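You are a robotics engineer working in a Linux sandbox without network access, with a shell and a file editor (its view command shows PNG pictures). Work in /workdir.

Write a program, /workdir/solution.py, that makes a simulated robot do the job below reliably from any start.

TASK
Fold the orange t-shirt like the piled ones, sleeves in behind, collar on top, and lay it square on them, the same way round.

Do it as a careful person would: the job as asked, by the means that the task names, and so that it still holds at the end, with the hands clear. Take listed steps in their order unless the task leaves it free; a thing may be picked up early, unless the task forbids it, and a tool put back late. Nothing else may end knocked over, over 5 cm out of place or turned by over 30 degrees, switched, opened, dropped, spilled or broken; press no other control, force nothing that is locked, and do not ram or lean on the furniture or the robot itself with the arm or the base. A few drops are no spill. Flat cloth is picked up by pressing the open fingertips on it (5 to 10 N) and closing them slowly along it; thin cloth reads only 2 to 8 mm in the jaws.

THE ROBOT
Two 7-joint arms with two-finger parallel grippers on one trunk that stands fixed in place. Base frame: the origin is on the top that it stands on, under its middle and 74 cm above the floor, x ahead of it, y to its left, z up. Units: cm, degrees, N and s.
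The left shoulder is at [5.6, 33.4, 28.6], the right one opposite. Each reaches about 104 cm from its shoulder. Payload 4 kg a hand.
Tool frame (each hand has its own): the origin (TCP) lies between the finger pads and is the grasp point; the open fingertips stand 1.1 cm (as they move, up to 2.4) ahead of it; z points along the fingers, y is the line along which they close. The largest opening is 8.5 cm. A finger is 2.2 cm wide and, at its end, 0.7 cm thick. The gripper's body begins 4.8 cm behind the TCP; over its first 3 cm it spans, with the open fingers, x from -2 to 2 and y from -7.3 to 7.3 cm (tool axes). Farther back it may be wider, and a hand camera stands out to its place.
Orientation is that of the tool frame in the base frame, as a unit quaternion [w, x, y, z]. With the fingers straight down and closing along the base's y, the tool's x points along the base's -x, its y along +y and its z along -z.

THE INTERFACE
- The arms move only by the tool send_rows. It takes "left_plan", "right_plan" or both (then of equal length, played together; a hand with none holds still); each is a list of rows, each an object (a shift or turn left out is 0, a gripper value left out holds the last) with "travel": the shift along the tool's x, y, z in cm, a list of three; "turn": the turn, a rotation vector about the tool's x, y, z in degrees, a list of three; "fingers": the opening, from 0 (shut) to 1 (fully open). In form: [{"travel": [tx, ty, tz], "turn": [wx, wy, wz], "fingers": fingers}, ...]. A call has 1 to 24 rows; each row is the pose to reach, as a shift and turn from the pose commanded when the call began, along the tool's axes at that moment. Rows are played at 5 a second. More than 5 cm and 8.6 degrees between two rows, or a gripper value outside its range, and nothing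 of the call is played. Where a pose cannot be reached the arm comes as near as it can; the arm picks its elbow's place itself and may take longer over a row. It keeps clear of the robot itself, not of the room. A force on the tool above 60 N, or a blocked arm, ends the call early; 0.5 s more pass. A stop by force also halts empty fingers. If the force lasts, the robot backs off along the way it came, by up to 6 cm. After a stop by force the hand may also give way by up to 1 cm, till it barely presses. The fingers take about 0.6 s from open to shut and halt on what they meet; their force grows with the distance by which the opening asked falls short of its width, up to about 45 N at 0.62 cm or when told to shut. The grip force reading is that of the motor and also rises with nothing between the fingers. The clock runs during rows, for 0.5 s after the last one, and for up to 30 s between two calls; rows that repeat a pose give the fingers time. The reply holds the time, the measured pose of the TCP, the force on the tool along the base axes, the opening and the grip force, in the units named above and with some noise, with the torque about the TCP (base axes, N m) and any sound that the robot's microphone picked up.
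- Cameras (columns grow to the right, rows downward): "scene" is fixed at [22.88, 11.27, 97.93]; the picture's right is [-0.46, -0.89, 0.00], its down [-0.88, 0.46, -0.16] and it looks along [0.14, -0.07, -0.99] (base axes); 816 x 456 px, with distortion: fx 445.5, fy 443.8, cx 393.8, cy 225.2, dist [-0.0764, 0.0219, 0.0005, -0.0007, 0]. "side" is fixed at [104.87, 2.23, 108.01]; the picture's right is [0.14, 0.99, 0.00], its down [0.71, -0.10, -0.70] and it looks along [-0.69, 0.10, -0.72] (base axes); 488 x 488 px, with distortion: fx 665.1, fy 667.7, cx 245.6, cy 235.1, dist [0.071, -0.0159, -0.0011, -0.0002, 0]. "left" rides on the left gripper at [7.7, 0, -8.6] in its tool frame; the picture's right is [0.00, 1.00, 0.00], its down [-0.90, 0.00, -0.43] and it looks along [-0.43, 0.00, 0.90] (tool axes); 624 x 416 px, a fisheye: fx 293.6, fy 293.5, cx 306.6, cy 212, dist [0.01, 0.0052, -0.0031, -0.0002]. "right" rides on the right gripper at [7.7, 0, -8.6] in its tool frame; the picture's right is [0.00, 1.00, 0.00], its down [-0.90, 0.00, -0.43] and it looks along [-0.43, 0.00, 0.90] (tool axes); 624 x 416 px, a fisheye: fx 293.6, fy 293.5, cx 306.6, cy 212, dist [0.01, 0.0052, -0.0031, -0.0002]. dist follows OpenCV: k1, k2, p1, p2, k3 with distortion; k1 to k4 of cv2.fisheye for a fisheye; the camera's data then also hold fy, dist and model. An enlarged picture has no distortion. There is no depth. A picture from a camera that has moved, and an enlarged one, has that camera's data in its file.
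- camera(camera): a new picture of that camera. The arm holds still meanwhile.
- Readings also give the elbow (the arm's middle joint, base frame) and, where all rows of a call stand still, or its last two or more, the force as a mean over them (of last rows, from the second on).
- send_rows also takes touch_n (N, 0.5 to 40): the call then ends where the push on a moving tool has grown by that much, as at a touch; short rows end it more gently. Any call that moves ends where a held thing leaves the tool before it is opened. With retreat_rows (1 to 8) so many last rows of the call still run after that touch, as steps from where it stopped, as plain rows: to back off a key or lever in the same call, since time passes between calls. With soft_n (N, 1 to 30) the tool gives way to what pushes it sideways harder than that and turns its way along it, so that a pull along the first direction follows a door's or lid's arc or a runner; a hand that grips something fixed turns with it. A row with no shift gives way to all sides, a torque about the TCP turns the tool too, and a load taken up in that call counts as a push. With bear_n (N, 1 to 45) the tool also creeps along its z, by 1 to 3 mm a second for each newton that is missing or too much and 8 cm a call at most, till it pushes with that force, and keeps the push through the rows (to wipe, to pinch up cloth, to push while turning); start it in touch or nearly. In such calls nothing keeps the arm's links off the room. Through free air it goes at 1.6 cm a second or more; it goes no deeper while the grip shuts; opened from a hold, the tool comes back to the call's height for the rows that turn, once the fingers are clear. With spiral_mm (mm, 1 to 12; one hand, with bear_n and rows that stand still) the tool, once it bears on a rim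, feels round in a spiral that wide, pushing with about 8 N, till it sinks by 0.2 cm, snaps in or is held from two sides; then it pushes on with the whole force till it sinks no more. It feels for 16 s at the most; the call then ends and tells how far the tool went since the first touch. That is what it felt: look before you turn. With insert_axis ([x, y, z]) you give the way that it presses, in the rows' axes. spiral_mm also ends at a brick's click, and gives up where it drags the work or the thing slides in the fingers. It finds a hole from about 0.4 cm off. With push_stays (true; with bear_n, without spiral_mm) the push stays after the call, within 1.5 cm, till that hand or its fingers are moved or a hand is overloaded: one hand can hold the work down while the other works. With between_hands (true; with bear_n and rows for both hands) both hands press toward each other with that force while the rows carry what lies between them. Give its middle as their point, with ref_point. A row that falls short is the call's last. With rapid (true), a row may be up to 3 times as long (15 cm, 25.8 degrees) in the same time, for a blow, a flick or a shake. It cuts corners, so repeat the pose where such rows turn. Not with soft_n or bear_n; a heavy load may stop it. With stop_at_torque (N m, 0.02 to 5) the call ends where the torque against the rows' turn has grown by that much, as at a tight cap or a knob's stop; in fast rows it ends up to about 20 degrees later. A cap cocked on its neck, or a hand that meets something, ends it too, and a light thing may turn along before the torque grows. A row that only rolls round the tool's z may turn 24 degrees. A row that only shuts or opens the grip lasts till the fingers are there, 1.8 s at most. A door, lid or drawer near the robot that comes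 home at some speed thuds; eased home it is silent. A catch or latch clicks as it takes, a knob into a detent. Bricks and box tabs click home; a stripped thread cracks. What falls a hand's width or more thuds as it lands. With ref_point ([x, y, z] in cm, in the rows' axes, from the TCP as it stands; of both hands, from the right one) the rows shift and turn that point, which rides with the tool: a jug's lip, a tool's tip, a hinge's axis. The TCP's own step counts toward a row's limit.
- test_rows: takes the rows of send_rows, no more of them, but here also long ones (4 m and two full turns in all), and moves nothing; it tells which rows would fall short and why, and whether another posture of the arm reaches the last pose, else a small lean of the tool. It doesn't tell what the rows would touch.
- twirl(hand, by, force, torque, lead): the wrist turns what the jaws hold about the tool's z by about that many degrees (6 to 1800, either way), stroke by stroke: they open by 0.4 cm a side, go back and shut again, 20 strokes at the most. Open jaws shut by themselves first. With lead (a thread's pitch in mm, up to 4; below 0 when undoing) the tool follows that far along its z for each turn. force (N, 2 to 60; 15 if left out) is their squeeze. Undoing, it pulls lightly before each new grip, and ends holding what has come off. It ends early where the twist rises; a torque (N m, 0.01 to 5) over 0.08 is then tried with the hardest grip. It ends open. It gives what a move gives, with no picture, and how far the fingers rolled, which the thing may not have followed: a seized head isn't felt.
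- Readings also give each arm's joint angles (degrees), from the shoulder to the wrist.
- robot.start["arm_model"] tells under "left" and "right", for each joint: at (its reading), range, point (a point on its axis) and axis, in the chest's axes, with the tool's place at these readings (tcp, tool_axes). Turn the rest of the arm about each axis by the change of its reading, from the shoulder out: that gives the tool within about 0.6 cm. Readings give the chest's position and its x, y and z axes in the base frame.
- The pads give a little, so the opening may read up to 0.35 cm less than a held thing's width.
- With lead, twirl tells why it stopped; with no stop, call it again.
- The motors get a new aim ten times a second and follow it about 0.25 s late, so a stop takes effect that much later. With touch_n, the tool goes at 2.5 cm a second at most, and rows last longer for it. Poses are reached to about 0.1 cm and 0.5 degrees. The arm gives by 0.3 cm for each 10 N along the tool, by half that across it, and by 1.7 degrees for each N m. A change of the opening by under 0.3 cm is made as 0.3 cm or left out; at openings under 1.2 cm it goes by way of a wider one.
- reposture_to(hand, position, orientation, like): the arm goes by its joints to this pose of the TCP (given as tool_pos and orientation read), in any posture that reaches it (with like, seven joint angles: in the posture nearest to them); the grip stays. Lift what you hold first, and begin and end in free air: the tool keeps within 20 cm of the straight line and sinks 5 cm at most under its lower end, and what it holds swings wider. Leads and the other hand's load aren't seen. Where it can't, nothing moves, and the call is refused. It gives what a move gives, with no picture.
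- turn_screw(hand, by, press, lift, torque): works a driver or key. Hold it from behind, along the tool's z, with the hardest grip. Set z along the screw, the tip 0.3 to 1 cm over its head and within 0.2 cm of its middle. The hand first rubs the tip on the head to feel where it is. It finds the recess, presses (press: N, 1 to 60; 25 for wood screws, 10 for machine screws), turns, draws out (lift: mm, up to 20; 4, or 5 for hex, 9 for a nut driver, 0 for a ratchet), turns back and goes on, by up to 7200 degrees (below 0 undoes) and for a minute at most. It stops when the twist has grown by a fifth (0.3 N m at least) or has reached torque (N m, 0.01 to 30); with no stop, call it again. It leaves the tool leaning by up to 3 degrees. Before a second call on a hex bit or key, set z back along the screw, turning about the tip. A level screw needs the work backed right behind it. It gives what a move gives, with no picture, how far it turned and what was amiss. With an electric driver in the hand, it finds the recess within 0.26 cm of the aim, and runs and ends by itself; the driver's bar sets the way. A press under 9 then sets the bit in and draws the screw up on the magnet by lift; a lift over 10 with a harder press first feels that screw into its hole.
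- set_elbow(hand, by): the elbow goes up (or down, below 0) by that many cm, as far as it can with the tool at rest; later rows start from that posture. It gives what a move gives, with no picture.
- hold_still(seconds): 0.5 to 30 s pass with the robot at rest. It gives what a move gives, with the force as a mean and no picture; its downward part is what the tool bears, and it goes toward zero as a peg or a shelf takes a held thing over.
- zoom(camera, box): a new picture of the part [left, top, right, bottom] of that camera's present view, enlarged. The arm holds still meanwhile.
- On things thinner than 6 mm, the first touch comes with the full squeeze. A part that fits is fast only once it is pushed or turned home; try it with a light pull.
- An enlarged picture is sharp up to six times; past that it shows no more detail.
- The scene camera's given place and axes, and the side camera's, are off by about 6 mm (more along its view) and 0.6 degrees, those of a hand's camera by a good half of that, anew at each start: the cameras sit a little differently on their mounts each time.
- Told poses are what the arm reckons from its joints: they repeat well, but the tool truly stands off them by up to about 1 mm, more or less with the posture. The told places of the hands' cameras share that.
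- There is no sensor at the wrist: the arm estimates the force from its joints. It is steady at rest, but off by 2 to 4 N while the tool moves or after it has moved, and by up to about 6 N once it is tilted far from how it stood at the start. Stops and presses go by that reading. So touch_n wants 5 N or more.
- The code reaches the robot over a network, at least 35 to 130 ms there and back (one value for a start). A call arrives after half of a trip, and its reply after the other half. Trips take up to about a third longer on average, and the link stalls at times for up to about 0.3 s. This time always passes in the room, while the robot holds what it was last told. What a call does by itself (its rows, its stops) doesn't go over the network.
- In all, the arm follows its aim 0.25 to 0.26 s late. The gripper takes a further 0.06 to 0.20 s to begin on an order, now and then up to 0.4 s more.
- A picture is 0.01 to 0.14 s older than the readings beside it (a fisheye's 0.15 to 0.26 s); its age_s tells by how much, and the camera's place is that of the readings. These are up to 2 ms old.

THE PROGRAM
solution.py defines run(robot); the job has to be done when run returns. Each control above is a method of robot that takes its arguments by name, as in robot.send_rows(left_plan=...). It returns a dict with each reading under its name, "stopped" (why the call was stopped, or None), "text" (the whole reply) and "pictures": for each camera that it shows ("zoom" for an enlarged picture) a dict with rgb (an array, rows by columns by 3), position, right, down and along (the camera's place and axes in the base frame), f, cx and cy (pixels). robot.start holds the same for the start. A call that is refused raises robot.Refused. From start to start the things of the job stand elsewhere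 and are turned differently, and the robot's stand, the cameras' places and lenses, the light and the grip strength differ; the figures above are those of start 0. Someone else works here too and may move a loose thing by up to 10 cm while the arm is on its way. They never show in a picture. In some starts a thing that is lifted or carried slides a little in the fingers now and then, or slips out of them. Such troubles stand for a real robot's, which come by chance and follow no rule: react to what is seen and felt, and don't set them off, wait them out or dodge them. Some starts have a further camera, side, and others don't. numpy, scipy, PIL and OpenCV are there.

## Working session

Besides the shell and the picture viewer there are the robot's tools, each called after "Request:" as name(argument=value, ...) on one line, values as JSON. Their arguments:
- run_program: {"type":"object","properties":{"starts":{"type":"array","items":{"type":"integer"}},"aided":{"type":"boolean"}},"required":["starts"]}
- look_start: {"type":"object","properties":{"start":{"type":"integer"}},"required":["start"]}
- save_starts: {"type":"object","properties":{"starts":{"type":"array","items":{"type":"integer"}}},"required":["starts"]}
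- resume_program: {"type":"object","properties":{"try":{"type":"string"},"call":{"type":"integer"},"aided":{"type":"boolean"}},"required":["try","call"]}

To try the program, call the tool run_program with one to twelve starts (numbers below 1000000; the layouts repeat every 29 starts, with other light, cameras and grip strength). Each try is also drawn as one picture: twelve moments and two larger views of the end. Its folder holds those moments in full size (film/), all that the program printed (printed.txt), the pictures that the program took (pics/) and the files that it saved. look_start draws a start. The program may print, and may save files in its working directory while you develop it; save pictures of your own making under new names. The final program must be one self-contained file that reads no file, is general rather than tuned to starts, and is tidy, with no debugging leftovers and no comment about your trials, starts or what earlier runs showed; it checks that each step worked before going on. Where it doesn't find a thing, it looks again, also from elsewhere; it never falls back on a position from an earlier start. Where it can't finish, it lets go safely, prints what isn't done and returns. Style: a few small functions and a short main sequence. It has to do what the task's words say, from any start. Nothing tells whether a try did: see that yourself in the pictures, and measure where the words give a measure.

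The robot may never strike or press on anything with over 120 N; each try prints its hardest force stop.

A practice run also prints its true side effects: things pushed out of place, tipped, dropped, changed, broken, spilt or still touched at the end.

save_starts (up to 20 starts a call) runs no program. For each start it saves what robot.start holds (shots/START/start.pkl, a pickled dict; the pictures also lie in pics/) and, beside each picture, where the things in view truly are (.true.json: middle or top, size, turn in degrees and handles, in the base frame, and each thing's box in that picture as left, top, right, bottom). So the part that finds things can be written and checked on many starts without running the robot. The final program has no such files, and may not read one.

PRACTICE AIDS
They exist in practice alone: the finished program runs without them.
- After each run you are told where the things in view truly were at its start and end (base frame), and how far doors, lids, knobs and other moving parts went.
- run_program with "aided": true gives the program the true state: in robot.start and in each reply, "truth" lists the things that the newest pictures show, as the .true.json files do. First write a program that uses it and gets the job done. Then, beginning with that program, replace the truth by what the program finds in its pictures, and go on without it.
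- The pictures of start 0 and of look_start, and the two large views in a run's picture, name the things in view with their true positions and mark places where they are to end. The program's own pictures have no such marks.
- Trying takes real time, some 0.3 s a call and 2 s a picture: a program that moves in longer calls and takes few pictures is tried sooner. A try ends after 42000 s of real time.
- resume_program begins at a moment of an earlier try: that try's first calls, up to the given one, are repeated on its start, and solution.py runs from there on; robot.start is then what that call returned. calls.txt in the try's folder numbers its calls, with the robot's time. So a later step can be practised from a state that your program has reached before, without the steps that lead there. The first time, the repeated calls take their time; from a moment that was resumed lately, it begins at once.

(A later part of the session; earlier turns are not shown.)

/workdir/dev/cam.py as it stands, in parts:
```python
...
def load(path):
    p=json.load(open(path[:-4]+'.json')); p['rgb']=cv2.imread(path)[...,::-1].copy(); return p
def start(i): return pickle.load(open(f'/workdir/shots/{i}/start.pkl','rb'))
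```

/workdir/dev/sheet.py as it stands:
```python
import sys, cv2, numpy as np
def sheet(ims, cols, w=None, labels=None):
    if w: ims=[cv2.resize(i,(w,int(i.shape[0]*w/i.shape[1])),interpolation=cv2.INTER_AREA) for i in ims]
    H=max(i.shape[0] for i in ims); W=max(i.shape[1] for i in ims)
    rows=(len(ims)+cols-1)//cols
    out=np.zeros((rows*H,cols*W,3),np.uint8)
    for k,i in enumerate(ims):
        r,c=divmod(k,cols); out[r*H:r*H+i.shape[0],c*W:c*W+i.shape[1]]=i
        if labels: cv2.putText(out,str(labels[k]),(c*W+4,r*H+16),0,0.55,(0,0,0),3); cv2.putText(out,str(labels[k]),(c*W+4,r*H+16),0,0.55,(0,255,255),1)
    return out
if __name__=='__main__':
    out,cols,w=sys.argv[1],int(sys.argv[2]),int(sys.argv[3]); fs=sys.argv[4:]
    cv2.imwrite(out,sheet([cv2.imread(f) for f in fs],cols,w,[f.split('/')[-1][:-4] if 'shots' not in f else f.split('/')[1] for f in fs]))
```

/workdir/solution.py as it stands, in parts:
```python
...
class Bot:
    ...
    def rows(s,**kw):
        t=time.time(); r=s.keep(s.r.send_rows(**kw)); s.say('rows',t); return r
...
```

```bash
cd /workdir; python3 dev/sheet.py tmp/a.png 3 600 runs/005_start{0,2,12}/pics/*[1-9]_{scene,left,right}.png; cat > dev/kin.py <<'E'
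import numpy as np
from scipy.spatial.transform import Rotation as Rot
def fk(model,q,chest=np.array([0,0,28.58])):
    R=np.eye(3); t=np.zeros(3); pts=[]; axs=[]
    for p,a,d in zip(np.array(model['point']),np.array(model['axis']),np.radians(np.array(q)-model['at'])):
        pts.append(R@p+t+chest); axs.append(R@a)
        Rj=Rot.from_rotvec(a/np.linalg.norm(a)*d).as_matrix(); t=t+R@(p-Rj@p); R=R@Rj
    return R@np.array(model['tcp'])+t+chest, R@np.array(model['tool_axes']).T, np.array(pts), np.array(axs)
E
python3 - <<'E'
import sys; sys.path.insert(0,'dev')
from cam import *; from kin import *
np.set_printoptions(precision=2,suppress=True)
s=start(0)
for h in ('left','right'):
    m=s['arm_model'][h]
    for q in ([0]*7,[0,20,0,90,0,70,0],[30,20,0,90,0,70,30]):
        p,R,pts,axs=fk(m,q); print(h,q,p,R.T.ravel()); 
    p,R,pts,axs=fk(m,[0]*7); print(pts,axs)
for i in range(40):
    s=start(i); print(i,s['left_joint angles'],s['right_joint angles'],s['left_orientation'],s['right_orientation'])
E
```

```text
left [0, 0, 0, 0, 0, 0, 0] [  6.02  32.87 133.05] [-1.  0.  0. -0. -1.  0.  0.  0.  1.]
left [0, 20, 0, 90, 0, 70, 0] [49.93 32.86 26.41] [ 1.  0. -0.  0. -1.  0. -0. -0. -1.]
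left [30, 20, 0, 90, 0, 70, 30] [43.98 10.91 26.41] [ 0.5  -0.87 -0.   -0.87 -0.5   0.   -0.    0.   -1.  ]
[[  6.    33.    15.75]
 [  6.    33.54  28.58]
 [  6.    34.18  49.63]
 [  6.    33.53  70.66]
 [  6.01  32.9   91.51]
 [  6.01  32.88 102.1 ]
 [  6.02  32.87 118.84]] [[ 0.  0. -1.]
 [ 0.  1.  0.]
 [ 0.  0.  1.]
 [-0.  1. -0.]
 [ 0.  0.  1.]
 [-0.  1. -0.]
 [ 0.  0.  1.]]
right [0, 0, 0, 0, 0, 0, 0] [  6.01 -32.86 133.05] [-1. -0.  0.  0. -1.  0.  0.  0.  1.]
right [0, 20, 0, 90, 0, 70, 0] [ 49.92 -32.86  26.42] [ 1.  0. -0.  0. -1. -0. -0.  0. -1.]
right [30, 20, 0, 90, 0, 70, 30] [ 43.97 -10.92  26.42] [ 0.5   0.87 -0.    0.87 -0.5  -0.   -0.   -0.   -1.  ]
[[  6.   -33.    15.75]
 [  6.   -33.54  28.58]
 [  6.   -34.17  49.62]
 [  6.   -33.54  70.66]
 [  6.   -32.9   91.51]
 [  6.   -32.89 102.1 ]
 [  6.01 -32.86 118.84]] [[ 0.  0.  1.]
 [-0.  1.  0.]
 [-0. -0. -1.]
 [-0.  1.  0.]
 [-0. -0. -1.]
 [-0.  1.  0.]
 [-0. -0. -1.]]
0 [-43.4, 26.9, -71.5, 91.1, 25.8, 80.6, 149.5] [14.2, 24.6, -27.0, 82.1, 11.2, 75.9, 138.1] [0.001, 0.0, 1.0, -0.001] [0.0, 0.001, 1.0, 0.0]
1 [-29.9, 26.3, -55.7, 93.4, 22.6, 72.4, 150.0] [9.2, 24.7, -33.2, 82.7, 13.5, 76.7, 136.8] [0.0, 0.0, 1.0, 0.0] [-0.001, 0.001, 1.0, 0.0]
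2 [31.6, 41.3, -8.1, 48.7, 5.3, 90.3, 142.3] [18.8, 17.6, 55.8, 83.8, -14.5, 86.1, -143.3] [0.0, 0.0, 1.0, 0.0] [0.001, 0.0, 1.0, 0.0]
3 [124.6, -43.0, 75.8, 93.3, 41.7, 97.4, 132.7] [19.0, 25.8, -22.3, 81.1, 9.9, 75.0, 138.1] [-0.002, 0.001, 1.0, 0.001] [0.0, 0.0, 1.0, 0.0]
4 [46.6, 33.7, 8.0, 49.3, -4.5, 97.2, 139.5] [-27.2, 23.4, 20.2, 76.6, -7.9, 81.4, -133.0] [0.0, 0.0, 1.0, 0.0] [0.0, 0.0, 1.0, 0.0]
5 [40.1, 29.9, 0.0, 55.8, 0.0, 94.3, 140.0] [9.0, 27.8, 49.9, 75.8, -21.0, 85.7, -141.0] [0.001, 0.001, 1.0, 0.0] [0.0, 0.0, 1.0, 0.0]
6 [38.3, 28.2, -0.6, 58.5, 0.3, 93.2, 141.2] [-0.5, 16.2, 40.0, 83.2, -10.4, 84.3, -139.6] [0.001, 0.0, 1.0, -0.001] [0.0, 0.0, 1.0, 0.0]
7 [-46.8, 31.1, -76.6, 96.4, 30.9, 77.7, 145.0] [38.7, 27.1, 60.7, 90.0, -24.0, 77.1, -155.3] [0.0, 0.0, 1.0, 0.0] [0.0, 0.0, 1.0, 0.0]
8 [29.3, 24.0, 53.1, 79.1, -19.0, 86.2, -157.4] [-1.3, 18.8, -37.5, 85.7, 11.5, 79.5, 143.1] [0.0, 0.0, 1.0, 0.0] [-0.001, 0.001, 1.0, 0.0]
9 [4.0, 11.2, 31.4, 96.7, -6.0, 73.7, -151.5] [48.1, 21.7, 0.9, 73.5, -0.4, 84.8, 132.8] [0.0, 0.0, 1.0, 0.0] [0.0, 0.0, 1.0, 0.001]
10 [-39.8, 43.0, -78.4, 86.0, 42.2, 85.1, 141.0] [18.1, 25.6, -23.5, 80.5, 10.2, 76.0, 137.9] [0.0, 0.001, 1.0, 0.001] [-0.001, 0.001, 1.0, 0.0]
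11 [-48.8, 28.4, -75.3, 96.5, 28.2, 77.3, 148.7] [-42.2, 36.2, -72.1, 86.1, 34.6, 82.8, 149.0] [0.0, -0.001, 1.0, 0.0] [0.0, 0.0, 1.0, 0.0]
12 [-11.8, 22.5, 28.8, 85.7, -11.0, 74.6, -138.3] [46.5, 20.8, 0.7, 80.2, -0.3, 78.9, 134.0] [0.0, 0.0, 1.0, 0.0] [0.001, 0.002, 1.0, 0.001]
13 [133.8, -43.9, 78.8, 87.8, 43.8, 99.3, 129.4] [4.7, 21.8, -35.8, 81.4, 12.7, 80.8, 139.4] [0.002, -0.003, 1.0, 0.001] [0.0, 0.0, 1.0, 0.0]
14 [-37.6, 25.6, -61.7, 95.3, 23.5, 73.3, 151.3] [-1.8, 19.8, -39.1, 86.6, 12.7, 78.0, 141.7] [0.0, 0.0, 1.0, 0.0] [0.0, 0.001, 1.0, 0.0]
15 [39.4, 29.0, 0.1, 57.3, -0.1, 93.8, 140.8] [25.1, 14.1, 58.8, 87.4, -12.1, 85.2, -146.1] [0.0, 0.0, 1.0, 0.0] [0.0, 0.0, 1.0, 0.0]
16 [-52.4, 23.9, -75.9, 90.9, 23.2, 83.4, 155.0] [9.7, 20.1, -27.9, 79.8, 9.3, 82.4, 142.7] [0.0, -0.001, 1.0, -0.001] [0.0, 0.0, 1.0, 0.0]
17 [-32.9, 21.6, -54.8, 90.1, 17.9, 77.5, 156.2] [11.2, 23.6, -29.7, 82.2, 11.8, 77.2, 138.5] [0.001, 0.001, 1.0, 0.0] [0.001, 0.0, 1.0, 0.0]
18 [35.0, 26.7, -4.0, 61.2, 1.8, 92.3, 141.5] [-10.4, 32.0, 35.7, 74.3, -18.4, 79.3, -134.7] [0.0, 0.0, 1.0, 0.0] [0.001, 0.0, 1.0, 0.0]
19 [-39.2, 32.3, -74.2, 91.2, 31.4, 80.6, 142.0] [8.9, 22.3, -31.4, 81.0, 11.6, 80.0, 139.6] [0.0, 0.0, 1.0, 0.0] [0.0, 0.0, 1.0, 0.0]
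20 [36.5, 42.6, 0.7, 48.7, -0.6, 88.7, 144.1] [-1.4, 24.4, 36.7, 82.7, -14.6, 77.7, -141.3] [0.0, 0.0, 1.0, -0.001] [0.0, -0.001, 1.0, 0.0]
21 [43.6, 32.9, 2.6, 50.6, -1.4, 96.5, 138.4] [-27.6, 24.3, 14.5, 84.9, -6.3, 71.5, -137.2] [0.0, 0.0, 1.0, 0.0] [0.0, 0.001, 1.0, 0.0]
22 [36.9, 34.3, -13.8, 49.3, 7.8, 97.1, 132.5] [19.6, 20.1, 54.7, 84.2, -16.3, 84.1, -144.9] [0.0, -0.001, 1.0, 0.0] [0.0, 0.0, 1.0, 0.0]
23 [36.6, 28.0, -3.3, 59.0, 1.6, 93.1, 140.6] [27.6, 17.7, 64.7, 88.1, -16.0, 84.3, -142.4] [0.0, -0.001, 1.0, 0.0] [0.001, 0.0, 1.0, 0.0]
24 [19.8, 9.1, 38.4, 93.0, -5.7, 79.9, -160.7] [45.7, 19.4, -0.1, 73.4, 0.0, 87.1, 134.3] [0.0, 0.0, 1.0, 0.0] [0.0, 0.0, 1.0, 0.001]
25 [32.3, 27.4, -9.9, 60.2, 4.5, 92.7, 139.2] [-14.4, 26.0, 29.6, 79.6, -12.8, 77.7, -135.8] [0.0, 0.001, 1.0, 0.0] [0.0, 0.0, 1.0, 0.0]
26 [50.4, 27.4, -3.5, 62.2, 1.6, 90.4, 126.5] [-29.9, 23.5, 13.9, 85.5, -5.8, 71.8, -135.6] [0.0, 0.001, 1.0, -0.001] [0.0, 0.001, 1.0, 0.001]
27 [44.8, 34.3, 3.1, 48.1, -1.7, 97.6, 137.4] [16.5, 10.4, 44.7, 97.3, -7.5, 75.3, -150.3] [0.0, 0.0, 1.0, 0.0] [0.0, -0.001, 1.0, 0.0]
28 [-40.2, 38.9, -100.7, 94.2, 38.1, 93.4, 119.1] [11.3, 23.4, -27.9, 86.0, 11.2, 73.3, 139.6] [0.0, 0.0, 1.0, 0.0] [0.0, 0.0, 1.0, 0.0]
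29 [-25.1, 25.7, -51.6, 90.3, 20.8, 74.2, 150.4] [8.0, 22.5, -32.6, 81.8, 12.1, 79.2, 139.1] [0.0, 0.0, 1.0, 0.002] [0.0, 0.0, 1.0, 0.0]
30 [46.8, 32.2, 77.2, 95.6, -32.0, 78.5, -144.7] [-0.5, 20.1, -38.6, 84.4, 12.6, 79.9, 141.3] [0.0, 0.001, 1.0, 0.0] [0.0, 0.0, 1.0, 0.0]
31 [47.5, 35.5, 7.5, 46.1, -4.4, 98.6, 137.9] [-7.3, 19.1, 32.0, 84.6, -10.2, 79.2, -140.1] [0.0, -0.001, 1.0, 0.0] [0.0, -0.001, 1.0, 0.0]
32 [32.8, 22.8, 60.3, 78.8, -19.7, 89.4, -154.3] [27.6, 22.4, -9.0, 68.2, 3.4, 89.6, 144.0] [0.0, 0.001, 1.0, 0.0] [0.0, 0.001, 1.0, 0.0]
33 [43.7, 31.2, 5.4, 53.6, -2.8, 95.3, 140.6] [-15.7, 20.3, 26.2, 89.6, -9.3, 72.2, -136.6] [0.0, 0.0, 1.0, 0.0] [0.0, 0.0, 1.0, 0.0]
34 [22.8, 37.2, -17.1, 57.2, 10.2, 86.9, 142.9] [14.4, 24.3, 51.4, 80.7, -18.9, 83.8, -143.5] [0.0, 0.0, 1.0, 0.0] [0.0, -0.001, 1.0, 0.0]
35 [27.3, 41.5, -17.6, 49.9, 11.6, 90.0, 139.3] [-2.6, 14.8, 35.4, 91.3, -8.8, 76.7, -140.9] [0.0, 0.0, 1.0, 0.0] [0.0, 0.0, 1.0, 0.0]
36 [-29.1, 28.3, -59.1, 90.6, 24.9, 75.2, 146.6] [-41.1, 35.0, -68.4, 87.6, 32.9, 79.8, 150.6] [0.002, -0.001, 1.0, 0.0] [0.001, -0.001, 1.0, -0.001]
37 [36.6, 32.5, 63.1, 84.2, -29.0, 80.9, -152.6] [9.9, 24.4, -30.5, 86.5, 12.9, 72.5, 138.2] [0.0, 0.001, 1.0, 0.0] [0.001, -0.003, 1.0, -0.002]
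38 [-8.2, 20.4, 31.0, 92.3, -11.0, 70.4, -138.7] [49.0, 28.2, -2.4, 82.7, 1.2, 69.1, 128.5] [0.0, 0.0, 1.0, 0.0] [0.001, 0.0, 1.0, 0.0]
39 [-44.3, 51.1, -101.8, 94.2, 50.1, 96.5, 123.5] [-0.2, 20.1, -39.7, 80.4, 12.7, 84.0, 140.9] [0.0, -0.001, 1.0, 0.0] [0.0, 0.0, 1.0, 0.0]
```

View /workdir/tmp/a.png

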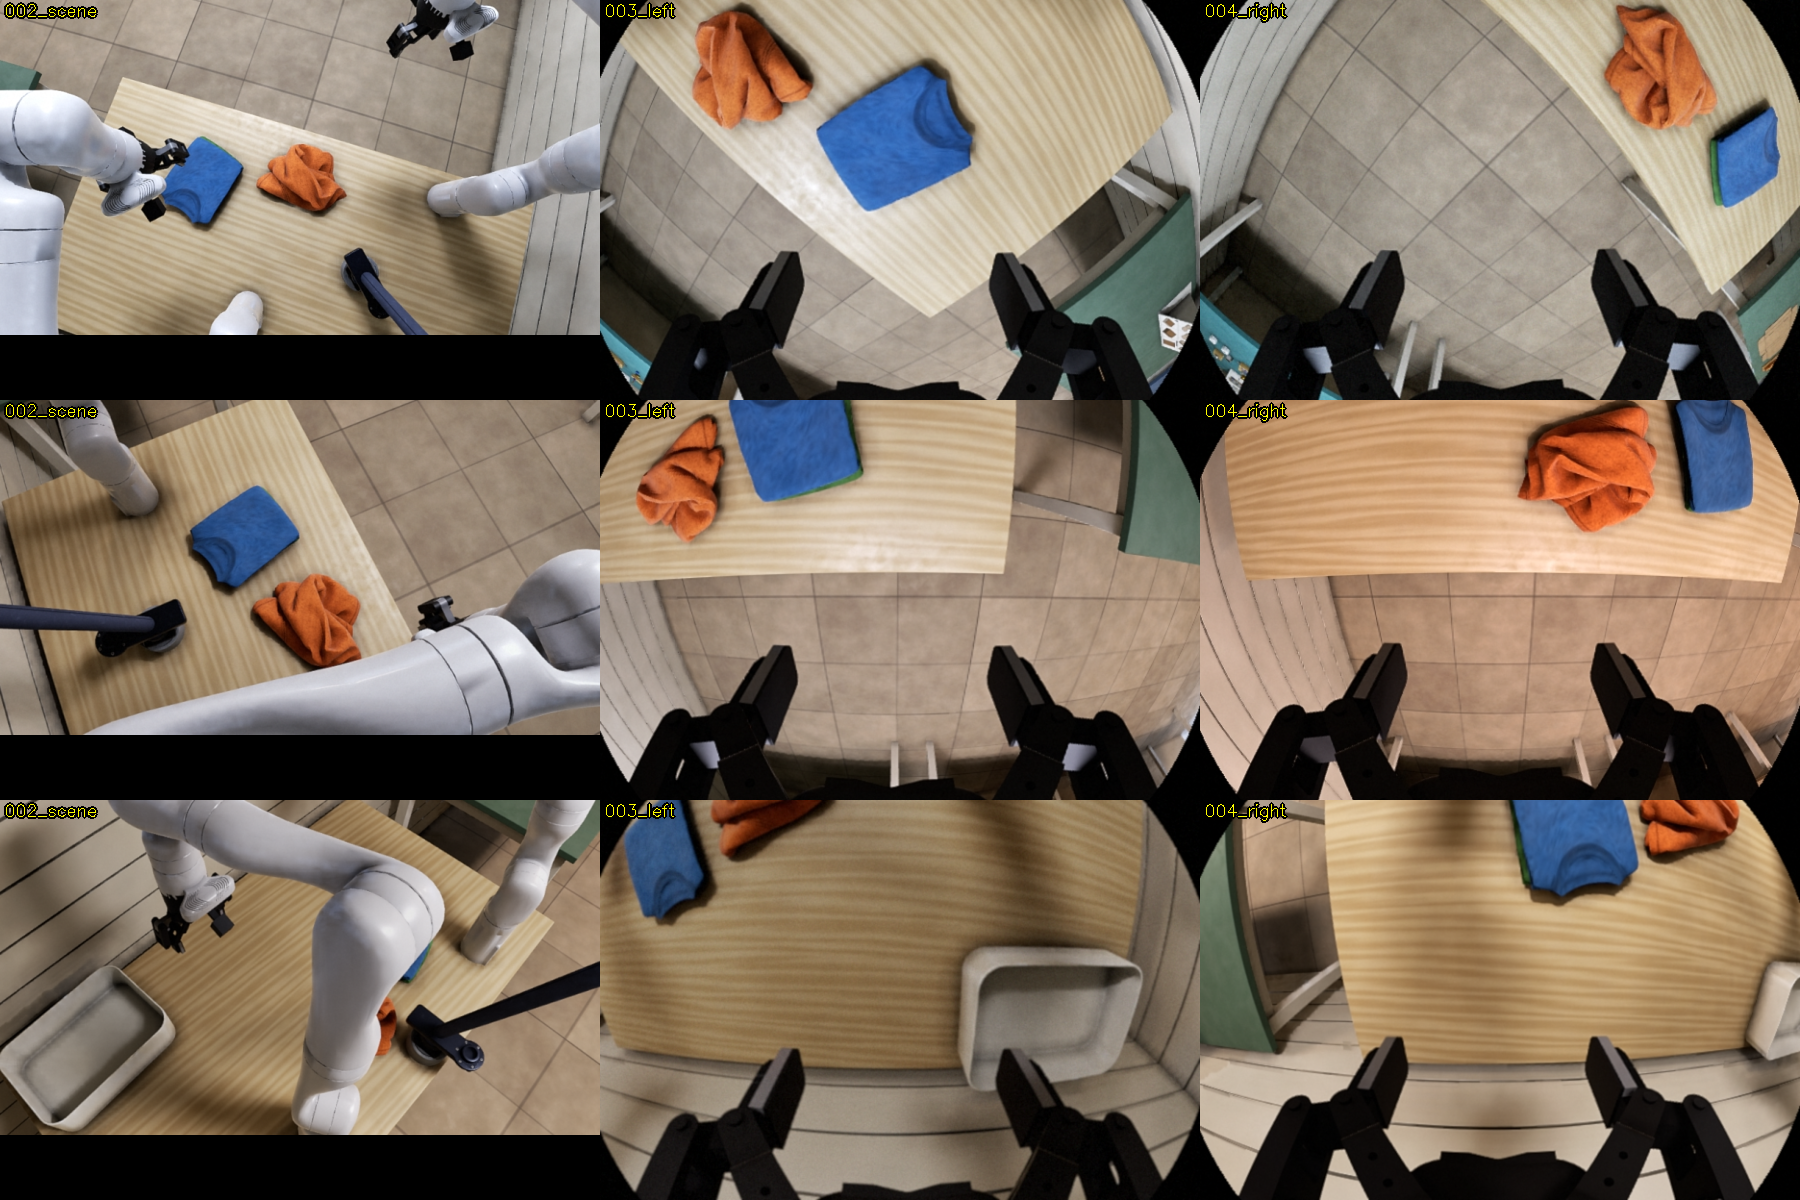

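```bash
cd /workdir; cat > dev/base1.py <<'E'
import numpy as np, cv2, json, time
from scipy.spatial.transform import Rotation as Rot
HANDS=('left','right'); SIDE={'left':1,'right':-1}
SH={'left':np.array([6,33,28.58]),'right':np.array([6,-33,28.58])}
R0=Rot.from_quat([1,0,0,0])
def unit(v): v=np.asarray(v,float); return v/(np.linalg.norm(v)+1e-9)
def az(v): return float(np.degrees(np.arctan2(v[1],v[0])))
def dirv(a): return np.array([np.cos(np.radians(a)),np.sin(np.radians(a))])
def wrap(a,p=360): return (a+p/2)%p-p/2
def pose(xy,z,yaw,lean=(0,0)): return np.array([xy[0],xy[1],z,yaw,lean[0],lean[1]],float)
def rot(P): return Rot.from_rotvec([P[5],-P[4],0],degrees=True)*Rot.from_euler('z',P[3],degrees=True)*R0
def topose(p,R,near):
    z=R.apply([0,0,1]); lean=unit(z[:2])*np.degrees(np.arccos(np.clip(-z[2],-1,1)))
    yaw=az((Rot.from_rotvec([lean[1],-lean[0],0],degrees=True).inv()*R).apply([1,0,0]))
    return np.r_[p,near+wrap(yaw-near),lean]
def ahead(w): return 1.05+np.sqrt(5.71**2-(w/2-0.49)**2)-4.30
def posture(h,P):
    R=rot(P).as_matrix(); z=R[:,2]; W=P[:3]-30.95*z; v=W-SH[h]; d=np.linalg.norm(v); u=v/d
    a=(42.08**2-31.44**2+d*d)/(2*d); r=np.sqrt(max(42.08**2-a*a,0)); up=unit(np.array([0,0,1])-u*u[2])
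    E=SH[h]+a*u+r*up; f=unit(W-E); k=-unit(np.cross(f,z))
    return dict(d=round(d,1),q6=round(np.degrees(np.arccos(f@z))),q7=round(np.degrees(np.arctan2(np.cross(k,R[:,1])@z,k@R[:,1]))),E=E.round(),W=W.round())
LOG=open('log.txt','w')
def log(*a): print(*a,file=LOG,flush=True)
class Bot:
    def __init__(s,robot):
        s.r=robot; s.last=dict(robot.start); s.yaw={h:-SIDE[h]*30.0 for h in HANDS}; s.n=0; s.t0=time.time()
    def keep(s,r): s.last.update(r); s.n+=1; return r
    def rot(s,h): q=s.last[h+'_orientation']; return Rot.from_quat([q[1],q[2],q[3],q[0]])
    def at(s,h): return topose(np.array(s.last[h+'_tool_pos'],float),s.rot(h),s.yaw[h])
    def home(s,h,P):
        q=rot(P).as_quat(); a=az(P[:2]-SH[h][:2])
        r=s.keep(s.r.reposture_to(hand=h,position=P[:3].tolist(),orientation=[q[3],q[0],q[1],q[2]],like=[-SIDE[h]*a,15,0,90,0,75,0])); s.yaw[h]=P[3]; s.say('home')
    def go(s,step=4.8,turn=8.2,**kw):
        """ways: lists of pose or (pose, opening cm)"""
        ways={h:kw.pop(h) for h in HANDS if h in kw}
        ways={h:[x if isinstance(x,tuple) else (x,None) for x in (w if isinstance(w,list) else [w])] for h,w in ways.items()}
        cur={h:s.at(h) for h in ways}; path={h:[] for h in ways}
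        for k in range(len(next(iter(ways.values())))):
            n=1
            for h in ways:
                d=ways[h][k][0]-cur[h]
                n=max(n,int(np.ceil(max(np.linalg.norm(d[:3])/step,1.05*np.linalg.norm(d[3:])/turn))))
            while any(np.degrees((rot(cur[h]+(ways[h][k][0]-cur[h])*i/n).inv()*rot(cur[h]+(ways[h][k][0]-cur[h])*(i+1)/n)).magnitude())>turn for h in ways for i in range(n)): n+=1
            for h in ways:
                P,g=ways[h][k]
                path[h]+=[(cur[h]+(P-cur[h])*i/n,g) for i in range(1,n+1)]; cur[h]=P
        N=len(next(iter(path.values())))
        for a in range(0,N,24):
            plans={}
            for h in ways:
                p0,Q=s.at(h)[:3],s.rot(h).inv(); rows=[]
                for P,g in path[h][a:a+24]:
                    row={'travel':Q.apply(P[:3]-p0).tolist(),'turn':(Q*rot(P)).as_rotvec(degrees=True).tolist()}
                    if g is not None: row['fingers']=float(np.clip(g/8.5,0,1))
                    rows.append(row)
                plans[h+'_plan']=rows; s.yaw[h]=P[3]
            r=s.keep(s.r.send_rows(**plans,**kw)); s.say('go%d'%len(rows))
            off={h:np.linalg.norm(s.at(h)[:3]-path[h][a:a+24][-1][0][:3]) for h in ways}
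            if r['stopped'] or max(off.values())>1:
                log('   SHORT',off,[l for l in r['text'].split('\n') if not l.startswith(('left_','right_','chest','time'))]); return False
        return True
    def say(s,tag):
        r=s.last
        log(s.n,tag,'t',r['time_s'],'wall %d'%(time.time()-s.t0))
        for h in HANDS: log('      ',h[0],s.at(h).round(1).tolist(),'F',r[h+'_force'],'w',r[h+'_grip_width'],'ff',r[h+'_finger_force'],'q',np.round(r[h+'_joint angles']).astype(int).tolist(),'E',np.round(r[h+'_elbow']).astype(int).tolist())
    def truth(s):
        for t in s.last.get('truth') or []:
            if 'own_corners' in t: s.tr=t; log('   TRUTH own',t['own_corners'],'neck',t['neck'],'open',t['lies_open'],'top',t['top_z'],'hull',t['corners'])
        return getattr(s,'tr',None)
    def look(s,c):
        r=s.keep(s.r.camera(camera=c)); log(s.n,'cam',c); s.truth(); return r['pictures'][c]
    def zoom(s,c,box):
        r=s.keep(s.r.zoom(camera=c,box=[int(b) for b in box])); log(s.n,'zoom',c); return r['pictures']['zoom']
E
cat > dev/e3.py <<'E'
def run(robot):
    b=Bot(robot)
    for h in HANDS: b.home(h,pose((42,SIDE[h]*25),35,-SIDE[h]*20))
    for c in ('scene','left','right'): b.look(c)
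    b.go(right=[pose((33,-5),14,0)])
    b.go(right=[pose((33,-5),35,30),pose((33,-5),72,45,dirv(45)*50)])
    b.go(left=[pose((42,22),25,-90,dirv(-110)*60)])
    b.go(left=[pose((42,22),25,-30)])
    b.go(right=[pose((33,-25),45,45,dirv(45)*20)])
    b.go(left=[pose((33,0),12,-30)])
    b.go(left=[pose((35,25),50,-30,dirv(-80)*25)],right=[pose((35,-25),50,30,dirv(80)*25)],rapid=True,step=9,turn=16)
    b.go(left=[pose((18,0),12,-30,dirv(-60)*25)],right=[pose((18,-50),12,-30)])
    b.go(left=[pose((18,10),12,-30,dirv(-60)*25)],right=[pose((18,-38),12,-30,dirv(180)*35)])
    b.go(left=[pose((40,10),22,-30,dirv(-60)*0)],right=[pose((40,-28),22,-30,dirv(180)*0)])
    b.go(left=[pose((40,6),22,0,dirv(-60)*0)],right=[pose((40,-6),22,0,dirv(180)*0)])
    b.go(left=[pose((40,4),22,0,dirv(-90)*20)],right=[pose((40,-4),22,0,dirv(90)*20)])
    b.go(left=[pose((40,2),22,0,dirv(-90)*20)],right=[pose((40,-2),22,0,dirv(90)*20)])
    b.go(left=[pose((40,22),22,0,dirv(-90)*0)],right=[pose((40,-22),22,0,dirv(90)*0)])
    b.go(left=[pose((50,-15),14,-60,dirv(-60)*30)],right=[pose((20,-35),14,0,dirv(180)*20)])
    b.go(left=[pose((50,-40),14,-60,dirv(-60)*45)])
    r=robot.test_rows(left_plan=[{'travel':[0,0,50]},{'travel':[0,0,-30]}]); log(r)
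    P=b.at('left'); b.go(left=[(P,5),(P,4),(P,2),(P,0)])
    b.go(left=[(P,5)])
    b.go(left=[(P+[0,0,.02*i,0,0,0],5-i) for i in range(6)])
E
cat dev/base1.py dev/e3.py > solution.py
```

```text
(no output)
```

Request:
run_program(starts=[3,4])

```text
start 3: the program ran to its end; ended at 59 s after 25 calls; force stops 0; side effects: none; picture: runs/006_start3/film.png
truly, at the start (base frame, cm): orange t-shirt middle [24.5, -1.1, 2.6], its own corners (two of the hem, then the upper outer ends) [[24.1, 0.8, 0.1], [21.2, -5.2, 0.1], [19.5, -9.1, 0.5], [26.9, 8.5, 0.1]], the middle of its top edge [15.0, -7.5, 0.1], 24% lying open; folded blue t-shirt middle [48.0, 39.6, 3.1], turned 59.0 degrees; folded green t-shirt middle [48.0, 39.9, 1.0], turned 56.0 degrees
truly, at the end (base frame, cm): orange t-shirt middle [24.5, -1.1, 2.6], its own corners (two of the hem, then the upper outer ends) [[24.1, 0.8, 0.1], [21.2, -5.2, 0.1], [19.5, -9.1, 0.5], [26.9, 8.5, 0.1]], the middle of its top edge [15.0, -7.5, 0.1], 24% lying open

start 4: the program ran to its end; ended at 60 s after 25 calls; force stops 0; side effects: none; picture: runs/006_start4/film.png
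truly, at the start (base frame, cm): orange t-shirt middle [36.8, -22.8, 2.6], its own corners (two of the hem, then the upper outer ends) [[35.1, -22.0, 0.1], [38.0, -28.0, 0.1], [39.8, -31.8, 0.5], [30.9, -14.9, 0.1]], the middle of its top edge [35.8, -34.3, 0.1], 24% lying open; folded blue t-shirt middle [29.4, 9.0, 3.1], turned 77.0 degrees; folded green t-shirt middle [29.8, 10.0, 1.0], turned 74.0 degrees
truly, at the end (base frame, cm): orange t-shirt middle [36.8, -22.8, 2.6], its own corners (two of the hem, then the upper outer ends) [[35.1, -22.0, 0.1], [38.0, -28.0, 0.1], [39.8, -31.8, 0.5], [30.9, -14.9, 0.1]], the middle of its top edge [35.8, -34.3, 0.1], 24% lying open
```

```bash
cd /workdir/runs; ls 006_start3; cut -c1-420 006_start3/log.txt; head -7 006_start4/log.txt
```

```text
calls.txt
film
film.png
log.txt
pics
printed.txt
solution.py
1 home t 7.0 wall 19
       l [42.0, 25.0, 35.0, -20.2, 0.1, -0.1] F [-0.2, -0.5, 0.3] w 8.52 ff 0.0 q [12, 8, 0, 90, 0, 82, 8] E [12, 32, 70]
       r [45.5, -6.9, 27.6, 180.0, 0.0, 0.0] F [-0.1, -0.4, 0.0] w 8.52 ff 0.1 q [19, 26, -22, 81, 10, 75, 138] E [23, -28, 67]
2 home t 14.4 wall 40
       l [42.0, 25.0, 35.0, -20.2, 0.1, -0.1] F [-0.3, -0.5, 0.3] w 8.52 ff 0.0 q [12, 8, 0, 90, 0, 82, 8] E [12, 32, 70]
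       r [42.0, -25.0, 35.0, 20.0, 0.0, 0.0] F [0.0, -0.4, 0.8] w 8.52 ff 0.0 q [11, 8, -2, 90, 0, 82, 8] E [12, -32, 70]
3 cam scene
4 cam left
5 cam right
6 go7 t 16.6 wall 52
       l [42.0, 25.0, 35.0, -20.2, 0.1, -0.1] F [-0.6, -0.5, 0.3] w 8.52 ff 0.1 q [12, 8, 0, 90, 0, 82, 8] E [12, 32, 70]
       r [32.9, -5.0, 13.9, -0.2, -0.0, -0.3] F [-1.2, -1.3, 0.9] w 8.52 ff 0.1 q [40, 24, -8, 111, 5, 45, -51] E [19, -22, 67]
7 go13 t 19.8 wall 62
       l [42.0, 25.0, 35.0, -20.2, 0.1, -0.1] F [-0.1, -0.5, 0.4] w 8.52 ff 0.2 q [12, 8, 0, 90, 0, 82, 8] E [12, 32, 70]
       r [33.0, -5.4, 72.1, 45.3, 35.0, 35.8] F [1.5, -2.1, 3.7] w 8.52 ff 0.1 q [29, -10, -9, 56, -7, 85, 4] E [0, -37, 70]
8 go12 t 22.9 wall 72
       l [42.0, 22.0, 25.0, -89.6, -20.3, -56.3] F [-2.9, 0.3, 0.0] w 8.52 ff 0.1 q [-25, 37, -11, 98, -40, 87, 121] E [29, 44, 62]
       r [33.0, -5.4, 72.0, 45.2, 35.1, 35.9] F [1.3, -2.6, 3.6] w 8.52 ff 0.1 q [29, -10, -9, 56, -7, 84, 4] E [0, -37, 70]
9 go11 t 25.7 wall 80
       l [41.9, 22.0, 25.0, -30.1, 0.2, -0.1] F [0.2, -0.1, 0.9] w 8.52 ff 0.0 q [28, 12, 13, 104, -3, 64, 17] E [14, 29, 70]
       r [33.0, -5.4, 72.0, 45.3, 34.9, 35.7] F [1.3, -2.7, 3.5] w 8.52 ff 0.2 q [29, -10, -9, 56, -7, 84, 4] E [0, -37, 70]
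10 go7 t 27.8 wall 89
       l [42.0, 22.0, 25.0, -30.3, 0.2, -0.1] F [-0.6, -0.2, 0.4] w 8.52 ff 0.1 q [28, 13, 13, 104, -3, 64, 17] E [14, 29, 70]
       r [33.0, -24.9, 45.0, 44.9, 14.5, 14.6] F [-1.0, -1.3, 2.5] w 8.52 ff 0.1 q [26, -18, 15, 98, -7, 82, 34] E [-5, -39, 69]
11 go6 t 29.6 wall 94
       l [32.9, -0.1, 12.0, -30.1, 0.1, 0.2] F [-0.1, 0.2, 0.3] w 8.52 ff 0.1 q [54, 29, 5, 106, -3, 45, -18] E [18, 17, 65]
       r [33.0, -25.0, 45.0, 44.9, 14.5, 14.5] F [-1.1, -1.2, 1.9] w 8.52 ff 0.0 q [26, -18, 15, 98, -7, 82, 34] E [-5, -39, 69]
12 go6 t 31.4 wall 100
       l [35.1, 25.3, 50.0, -29.5, 4.6, -25.1] F [-1.2, -1.1, 0.4] w 8.52 ff 0.0 q [24, -6, 30, 82, -23, 101, 31] E [2, 35, 70]
       r [35.1, -25.0, 49.9, 30.0, 4.4, 24.5] F [-1.6, -1.3, 2.1] w 8.52 ff 0.0 q [22, -6, 28, 82, -22, 101, 31] E [2, -35, 70]
13 go11 t 35.9 wall 114
       l [17.7, 0.3, 11.9, -30.4, 12.3, -21.4] F [-0.2, 0.6, 1.0] w 8.52 ff 0.0 q [101, 16, 30, 144, 48, -3, -92] E [5, 22, 69]
       r [17.8, -49.9, 12.1, -30.2, 0.0, 0.0] F [-0.7, -2.1, 0.8] w 8.52 ff 0.1 q [-14, 8, 47, 145, -12, 30, 40] E [12, -35, 70]
14 go5 t 36.8 wall 117
       l [17.7, 0.6, 11.9, -30.4, 12.2, -21.5] F [0.0, 0.1, 1.1] w 8.52 ff 0.0 q [101, 15, 31, 145, 48, -4, -91] E [4, 22, 69]
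       r [17.8, -47.5, 12.1, -30.2, -7.0, -0.1] F [-1.4, -2.0, -0.1] w 8.52 ff 0.1 q [1, 10, 51, 144, -4, 34, 23] E [14, -34, 70]
   SHORT {'left': np.float64(9.405126261778733), 'right': np.float64(9.5431703327563)} ['left hand out of reach, approached as far as the arm can: row 1 (row 1: joint 4 at its end (1 is at the shoulder); short by 1.6 cm and 0.0 degrees)', "left joints allow a turn about the tool's z of: [300.0, -210.0]", "right joints allow a turn about the tool's z of: [290.0, -170.0]"]
15 go7 t 40.5 wall 128
       l [40.0, 10.0, 22.0, -29.9, -0.3, 0.2] F [-1.1, -0.5, 0.5] w 8.52 ff 0.1 q [8, 23, -36, 99, 15, 63, -19] E [22, 31, 67]
       r [40.0, -28.2, 21.9, -30.0, -0.1, -0.1] F [-1.3, -1.4, 0.6] w 8.52 ff 0.1 q [35, 12, 33, 113, -7, 58, -29] E [14, -28, 70]
16 go5 t 42.0 wall 131
       l [39.9, 7.2, 21.7, 0.0, -0.2, -0.3] F [-5.4, 23.8, 2.7] w 8.11 ff 0.1 q [17, 24, -28, 97, 12, 62, -48] E [22, 29, 67]
       r [40.5, -7.2, 21.8, -1.1, -0.6, 0.3] F [4.1, -26.0, -1.4] w 8.09 ff 0.1 q [51, 22, 20, 97, -9, 63, -29] E [17, -21, 68]
   SHORT {'left': np.float64(1.2152777460317459), 'right': np.float64(1.3067134345371973)} ["left joints allow a turn about the tool's z of: [280.0, -140.0]", "right joints allow a turn about the tool's z of: [200.0, -280.0]"]
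17 go3 t 43.2 wall 137
       l [40.0, 4.8, 21.8, 0.2, 0.7, -22.5] F [-12.2, 45.3, 0.0] w 8.04 ff 0.0 q [-4, 21, -39, 109, -8, 42, -26] E [21, 35, 68]
       r [40.8, -5.7, 22.1, 0.0, 1.2, 21.6] F [12.1, -48.1, 2.6] w 7.97 ff 0.2 q [35, 17, 13, 109, -31, 50, -4] E [16, -26, 69]
   SHORT {'left': np.float64(0.8562125904236637), 'right': np.float64(1.8528086787361508)} ["left joints allow a turn about the tool's z of: [270.0, -160.0]", "right joints allow a turn about the tool's z of: [200.0, -270.0]"]
18 go1 t 44.2 wall 142
       l [38.9, 4.3, 20.5, 1.5, -2.2, -18.9] F [-1.7, 5.3, -0.9] w 8.45 ff 0.0 q [2, 23, -36, 107, -5, 45, -33] E [22, 33, 67]
       r [41.1, -7.5, 21.3, 7.5, 1.8, 14.4] F [-0.3, -7.3, 3.6] w 8.47 ff 0.1 q [38, 17, 13, 107, -21, 50, -5] E [16, -26, 69]
   SHORT {'left': np.float64(2.966968149475149), 'right': np.float64(5.686694997975538)} ["left joints allow a turn about the tool's z of: [280.0, -160.0]", "right joints allow a turn about the tool's z of: [210.0, -260.0]", 'stops so far: 1', 'stopped in row 1 (right hand): the arm was blocked (hand on the other arm); the commanded pose is now the measured one']
19 go4 t 46.4 wall 148
       l [40.1, 21.8, 22.4, -0.5, -0.1, 1.3] F [0.1, -0.4, 1.0] w 8.52 ff 0.1 q [-3, 15, -27, 108, 9, 60, -27] E [16, 34, 69]
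       r [40.0, -21.9, 22.4, 0.3, 0.2, -2.2] F [-0.8, -1.4, 0.8] w 8.52 ff 0.0 q [37, 13, 21, 109, -3, 59, -15] E [14, -28, 70]
20 go9 t 49.6 wall 159
       l [49.9, -15.0, 14.1, -60.3, 14.9, -26.1] F [-0.3, 0.9, 1.3] w 8.52 ff 0.0 q [25, 43, -31, 91, 32, 23, -10] E [32, 22, 60]
       r [19.9, -34.8, 14.0, -0.1, -20.1, 0.0] F [-1.0, -1.6, -0.7] w 8.52 ff 0.1 q [18, 12, 27, 138, -3, 52, 11] E [14, -31, 70]
21 go6 t 51.5 wall 165
       l [49.9, -40.0, 14.0, -59.8, 22.2, -39.0] F [-1.1, 1.1, 0.1] w 8.52 ff 0.0 q [51, 60, -19, 60, 35, 20, -23] E [29, 5, 50]
       r [19.9, -34.9, 14.0, -0.1, -20.1, 0.0] F [-1.0, -1.6, -0.6] w 8.52 ff 0.0 q [18, 12, 27, 138, -3, 52, 11] E [14, -31, 70]
{'stopped': None, 'text': 'left hand would fall short: row 1, 2 (row 1: joint 4 at its end (1 is at the shoulder); short by 35.6 cm and 0.0 degrees; another posture of the arm reaches the last pose)', 'left hand would fall short': 'row 1, 2 (row 1: joint 4 at its end (1 is at the shoulder); short by 35.6 cm and 0.0 degrees; another posture of the arm reaches the last pose)', 'pictures': {}}
22 go4 t 54.7 wall 176
       l [50.0, -40.2, 14.1, -59.8, 22.2, -39.1] F [-0.8, 1.2, 0.1] w 0.0 ff 21.0 q [51, 60, -19, 59, 35, 20, -23] E [29, 5, 50]
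       r [19.9, -34.8, 14.0, -0.1, -20.1, 0.0] F [-0.8, -1.5, -0.6] w 8.52 ff 0.0 q [18, 12, 27, 138, -3, 52, 11] E [14, -31, 70]
23 go1 t 55.9 wall 181
       l [49.9, -40.0, 14.0, -59.8, 22.2, -39.0] F [-1.7, 0.7, 0.6] w 5.04 ff 0.0 q [51, 60, -18, 60, 35, 19, -23] E [29, 5, 50]
       r [19.9, -34.8, 14.0, -0.1, -20.1, 0.0] F [-0.9, -1.5, -0.7] w 8.52 ff 0.1 q [18, 12, 27, 138, -3, 52, 11] E [14, -31, 70]
24 go6 t 58.5 wall 189
       l [49.9, -40.0, 14.1, -59.8, 22.3, -39.0] F [-1.6, 1.0, 0.4] w 0.0 ff 22.2 q [51, 60, -18, 60, 35, 19, -23] E [29, 5, 50]
       r [19.9, -34.8, 14.0, -0.1, -20.1, 0.0] F [-0.9, -1.5, -0.5] w 8.52 ff 0.3 q [18, 12, 27, 138, -3, 52, 11] E [14, -31, 70]
1 home t 7.4 wall 19
       l [42.0, 25.0, 35.0, -20.0, 0.1, 0.1] F [0.4, -1.0, -0.6] w 8.51 ff 0.0 q [13, 8, 1, 90, 0, 82, 8] E [12, 32, 70]
       r [42.5, -63.5, 31.4, 180.0, 0.0, 0.0] F [0.1, -0.3, 0.0] w 8.51 ff 0.1 q [-27, 23, 20, 77, -8, 81, -133] E [21, -41, 67]
2 home t 15.2 wall 40
       l [42.0, 25.0, 35.0, -20.0, 0.1, 0.1] F [0.4, -0.8, -0.6] w 8.51 ff 0.0 q [13, 8, 1, 90, 0, 82, 8] E [12, 32, 70]
       r [42.0, -25.0, 35.0, 20.1, 0.0, 0.0] F [1.4, -1.7, -0.6] w 8.51 ff 0.1 q [10, 8, -3, 90, 0, 82, 7] E [12, -33, 70]
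3 cam scene
```

```bash
cd /workdir; cat > dev/e4.py <<'E'
def jaw_yaw(h,xy,closing,near=None):
    a=az(np.array(xy)-SH[h][:2]) if near is None else near
    return a+wrap(closing+90-a,180)
def pinch(b,h,tip,out,mode,inset=2.2,w=5.0,bear=True):
    out=unit(out[:2]); xy=np.array(tip[:2])-inset*out
    yaw=jaw_yaw(h,xy,az(out)+(90 if mode=='tan' else 0))
    lean=-unit(xy-SH[h][:2])*max(0,27-np.linalg.norm(xy-SH[h][:2]))*2
    log('PINCH',h,xy,yaw,mode)
    top=max(b.at(h)[2]-10,13)
    b.go(**{h:[(pose(xy,13,yaw,lean),w),(pose(xy,ahead(w)+1.8,yaw,lean),w)]})
    b.go(**{h:[pose(xy,ahead(w)-0.4,yaw,lean)]},touch_n=6)
    P=b.at(h)
    if bear: b.go(**{h:[(P,w*f) for f in (0.75,0.5,0.25,0)]},bear_n=7)
    else: b.go(**{h:[(P+[0,0,ahead(w*f)-ahead(w),0,0,0],w*f) for f in (0.66,0.33,0)]})
def own(b): return np.array(b.tr['own_corners'])
def cen(b): return np.array(b.tr['centre'])
def stretch(b,c,z,d0,d1,lean=25):
    def two(d): return dict(left=pose((c[0],c[1]+d/2),z,-90,(0,-lean)),right=pose((c[0],c[1]-d/2),z,90,(0,lean)))
    b.go(**two(d0)); b.go(**two(d1),touch_n=5)
    log('STRETCH',np.linalg.norm(b.at('left')[:3]-b.at('right')[:3]))
def shift(b,d,**k): return b.go(**{h:[b.at(h)+np.r_[x,0,0,0] for x in d] for h in HANDS},**k)
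def views(b,*c):
    for x in c: b.look(x)
def layflat(b,c):
    b.look('scene'); zl=own(b)[:,2].min(); z=b.at('left')[2]; L=z-zl; log('LEN',L)
    x=b.at('left')[0]
    shift(b,[(20-x,0,0),(22-x,0,-zl-3),(20+L-x,0,8-z),(23+L-x,0,3.2-z)],step=4)
    views(b,'scene','left','right')
    b.go(**{h:[(b.at(h),4.5),(b.at(h)+[0,0,12,0,0,0],4.5)] for h in HANDS})
    b.go(left=pose((42,36),42,-90),right=pose((42,0),42,90)); views(b,'left','right')
    b.go(left=pose((35,62),35,-30),right=pose((35,-45),35,30)); views(b,'scene')
def run(robot):
    b=Bot(robot); v={41.34:0,43.38:1}.get(robot.start['left_tool_pos'][0])
    v=VAR[robot.start['left_tool_pos'][0]]; route,mode,bear=v; log(v)
    b.home('left',pose((45,42),30,-30)); b.home('right',pose((38,-15),30,30))
    b.look('scene'); hull=np.array(b.tr['corners'])
    ref=own(b)[3] if route!='collar' else np.array(b.tr['neck'])
    tip=hull[np.argmin(np.linalg.norm(hull-ref,axis=1))]
    pinch(b,'right',tip,tip-cen(b),mode,bear=bear)
    P=b.at('right'); spot=np.array([42,18.])
    b.go(right=[P+[0,0,10,0,0,0],pose((P[:2]+spot)/2,40,50,dirv(55)*20),pose(spot,70,55,dirv(55)*50)],left=[b.at('left'),pose((45,58),35,-60),pose((45,52),38,-90,dirv(-90)*70)])
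    views(b,'left','side','scene')
    zl=own(b)[:,2].min(); L=70-zl; log('HANG',L)
    if route=='collar':
        b.go(right=[pose((26,18),L-3,55,dirv(70)*25),pose((22+L-5,18),8,55),pose((22+L,18),3.5,55)],left=[pose((45,58),35,-60)]*3)
        P=b.at('right'); b.go(right=[(P,5),(P+[0,0,10,0,0,0],5),pose((45,-5),40,90)],left=[b.at('left')]*2+[pose((45,38),40,-90)])
        views(b,'left','right','scene')
        s=own(b)[2:]; s=s[np.argsort(-s[:,1])]
        pinch(b,'left',s[0],s[0]-np.array(b.tr['neck']),mode,bear=bear)
        P=b.at('left'); b.go(left=P+[0,8,6,0,0,0]); b.look('scene'); s=own(b)[2:]; s=s[np.argmax(np.linalg.norm(s-b.at('left')[:3],axis=1))]
        pinch(b,'right',s,s-np.array(b.tr['neck']),mode,bear=bear)
        shift(b,[(0,0,12)]); stretch(b,(40,19),52,34,48); views(b,'left','right','side'); layflat(b,None); return
    b.go(right=[pose((42,28),70,55,dirv(55)*50),pose((42,26),L-2,55,dirv(55)*35),pose((42,-2),L-25,55,dirv(55)*10)],left=[pose((42,58),38,-90,dirv(-90)*35)]*2+[pose((42,38),25,-90)])
    views(b,'left','scene')
    H=own(b)[:2]; k=np.argmax(np.linalg.norm(H-b.at('right')[:3],axis=1))
    pinch(b,'left',H[k],H[k]-b.at('right')[:3],mode,bear=bear)
    b.go(left=b.at('left')+[0,0,10,0,0,0])
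    if route=='sleeves':
        stretch(b,(35,15),45,L-9,L+3); views(b,'left','right','side','scene')
        D=45-own(b)[:,2].min(); log('DEPTH',D)
        shift(b,[(-10,0,0),(-8,0,D-48),(D-14,0,-38),(D-10,0,-41.5)],step=4)
        P=b.at('left'); b.go(left=[(P,4.5),(P+[0,0,10,0,0,0],4.5),pose((40,35),40,-90)]); views(b,'left','scene','right')
        s=own(b)[2:]; s=s[np.argmax(np.linalg.norm(s-b.at('right')[:3],axis=1))]
        pinch(b,'left',s,s-cen(b),mode,bear=bear)
        shift(b,[(0,0,12)]); stretch(b,(40,19),52,34,50); views(b,'left','right','side'); layflat(b,None)
    else:
        P=b.at('right'); b.go(right=[pose((45,-5),12,55),(pose((45,-5),12,55),6),(pose((45,-15),25,55),6)])
        b.go(left=[pose((42,22),40,-60,dirv(-30)*20),pose((42,18),70,-30,dirv(-30)*50)],right=[pose((45,-25),35,60),pose((45,-16),40,90,dirv(90)*70)])
        views(b,'right','side','scene')
        zl=own(b)[:,2].min(); L=70-zl; log('HANG',L)
        b.go(left=[pose((46,-2),70,-40,dirv(-40)*50),pose((46,0),L-2,-40,dirv(-40)*35),pose((46,40),12,-60),pose((46,44),5,-60)],right=[pose((45,-40),38,90,dirv(90)*30)]*3+[pose((45,0),40,90)])
        views(b,'right','scene')
        H=own(b)[:2]; k=np.argmax(np.linalg.norm(H-b.at('left')[:3],axis=1))
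        pinch(b,'right',H[k],H[k]-cen(b),mode,bear=bear)
        shift(b,[(0,0,12)]); stretch(b,(40,19),52,22,34); views(b,'left','right','side'); layflat(b,None)
E
cat > dev/ids.py <<'E'
import sys,pickle
print({int(i):pickle.load(open(f'/workdir/shots/{i}/start.pkl','rb'))['left_tool_pos'] for i in sys.argv[1:]})
E
```

```text
(no output)
```

Request:
save_starts(starts=[67,96,125,154])

```text
shots/67: start.pkl, pics/000_scene.true.json, pics/000_right.true.json, pics/000_left.true.json, pics/000_side.true.json
shots/96: start.pkl, pics/000_scene.true.json, pics/000_right.true.json, pics/000_left.true.json, pics/000_side.true.json
shots/125: start.pkl, pics/000_scene.true.json, pics/000_right.true.json, pics/000_left.true.json, pics/000_side.true.json
shots/154: start.pkl, pics/000_scene.true.json, pics/000_right.true.json, pics/000_left.true.json, pics/000_side.true.json
```

```bash
cd /workdir; python3 dev/ids.py 9 38 67 96 125 154; for i in 67 96 125 154; do head -c 300 shots/$i/pics/000_scene.true.json; echo; done
```

```text
{9: [41.34, 46.91, 29.98], 38: [43.38, 54.75, 26.28], 67: [44.59, 63.27, 27.05], 96: [40.13, 48.16, 32.91], 125: [37.32, 50.38, 31.67], 154: [38.92, 49.15, 29.66]}
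{"time_s": 0.0, "things": [{"name": "orange t-shirt", "centre": [20.5, 15.7, 2.6], "corners": [[28.0, 24.4, 0.8], [11.7, 23.5, 0.5], [11.2, 11.7, 2.3], [26.0, 3.4, 0.7]], "top_z": 7.3, "own_corners": [[21.9, 14.4, 0.1], [21.1, 21.0, 0.1], [20.5, 25.2, 0.5], [23.6, 6.4, 0.1]], "lies_open": 0.24, "nec
{"time_s": 0.0, "things": [{"name": "orange t-shirt", "centre": [20.5, 15.7, 2.6], "corners": [[28.0, 24.4, 0.8], [11.7, 23.5, 0.5], [11.2, 11.7, 2.3], [26.0, 3.4, 0.7]], "top_z": 7.3, "own_corners": [[21.9, 14.4, 0.1], [21.1, 21.0, 0.1], [20.5, 25.2, 0.5], [23.6, 6.4, 0.1]], "lies_open": 0.24, "nec
{"time_s": 0.0, "things": [{"name": "orange t-shirt", "centre": [20.5, 15.7, 2.6], "corners": [[28.0, 24.4, 0.8], [11.7, 23.5, 0.5], [11.2, 11.7, 2.3], [26.0, 3.4, 0.7]], "top_z": 7.3, "own_corners": [[21.9, 14.4, 0.1], [21.1, 21.0, 0.1], [20.5, 25.2, 0.5], [23.6, 6.4, 0.1]], "lies_open": 0.24, "nec
{"time_s": 0.0, "things": [{"name": "orange t-shirt", "centre": [20.5, 15.7, 2.6], "corners": [[28.0, 24.4, 0.8], [11.7, 23.5, 0.5], [11.2, 11.7, 2.3], [26.0, 3.4, 0.7]], "top_z": 7.3, "own_corners": [[21.9, 14.4, 0.1], [21.1, 21.0, 0.1], [20.5, 25.2, 0.5], [23.6, 6.4, 0.1]], "lies_open": 0.24, "nec
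```

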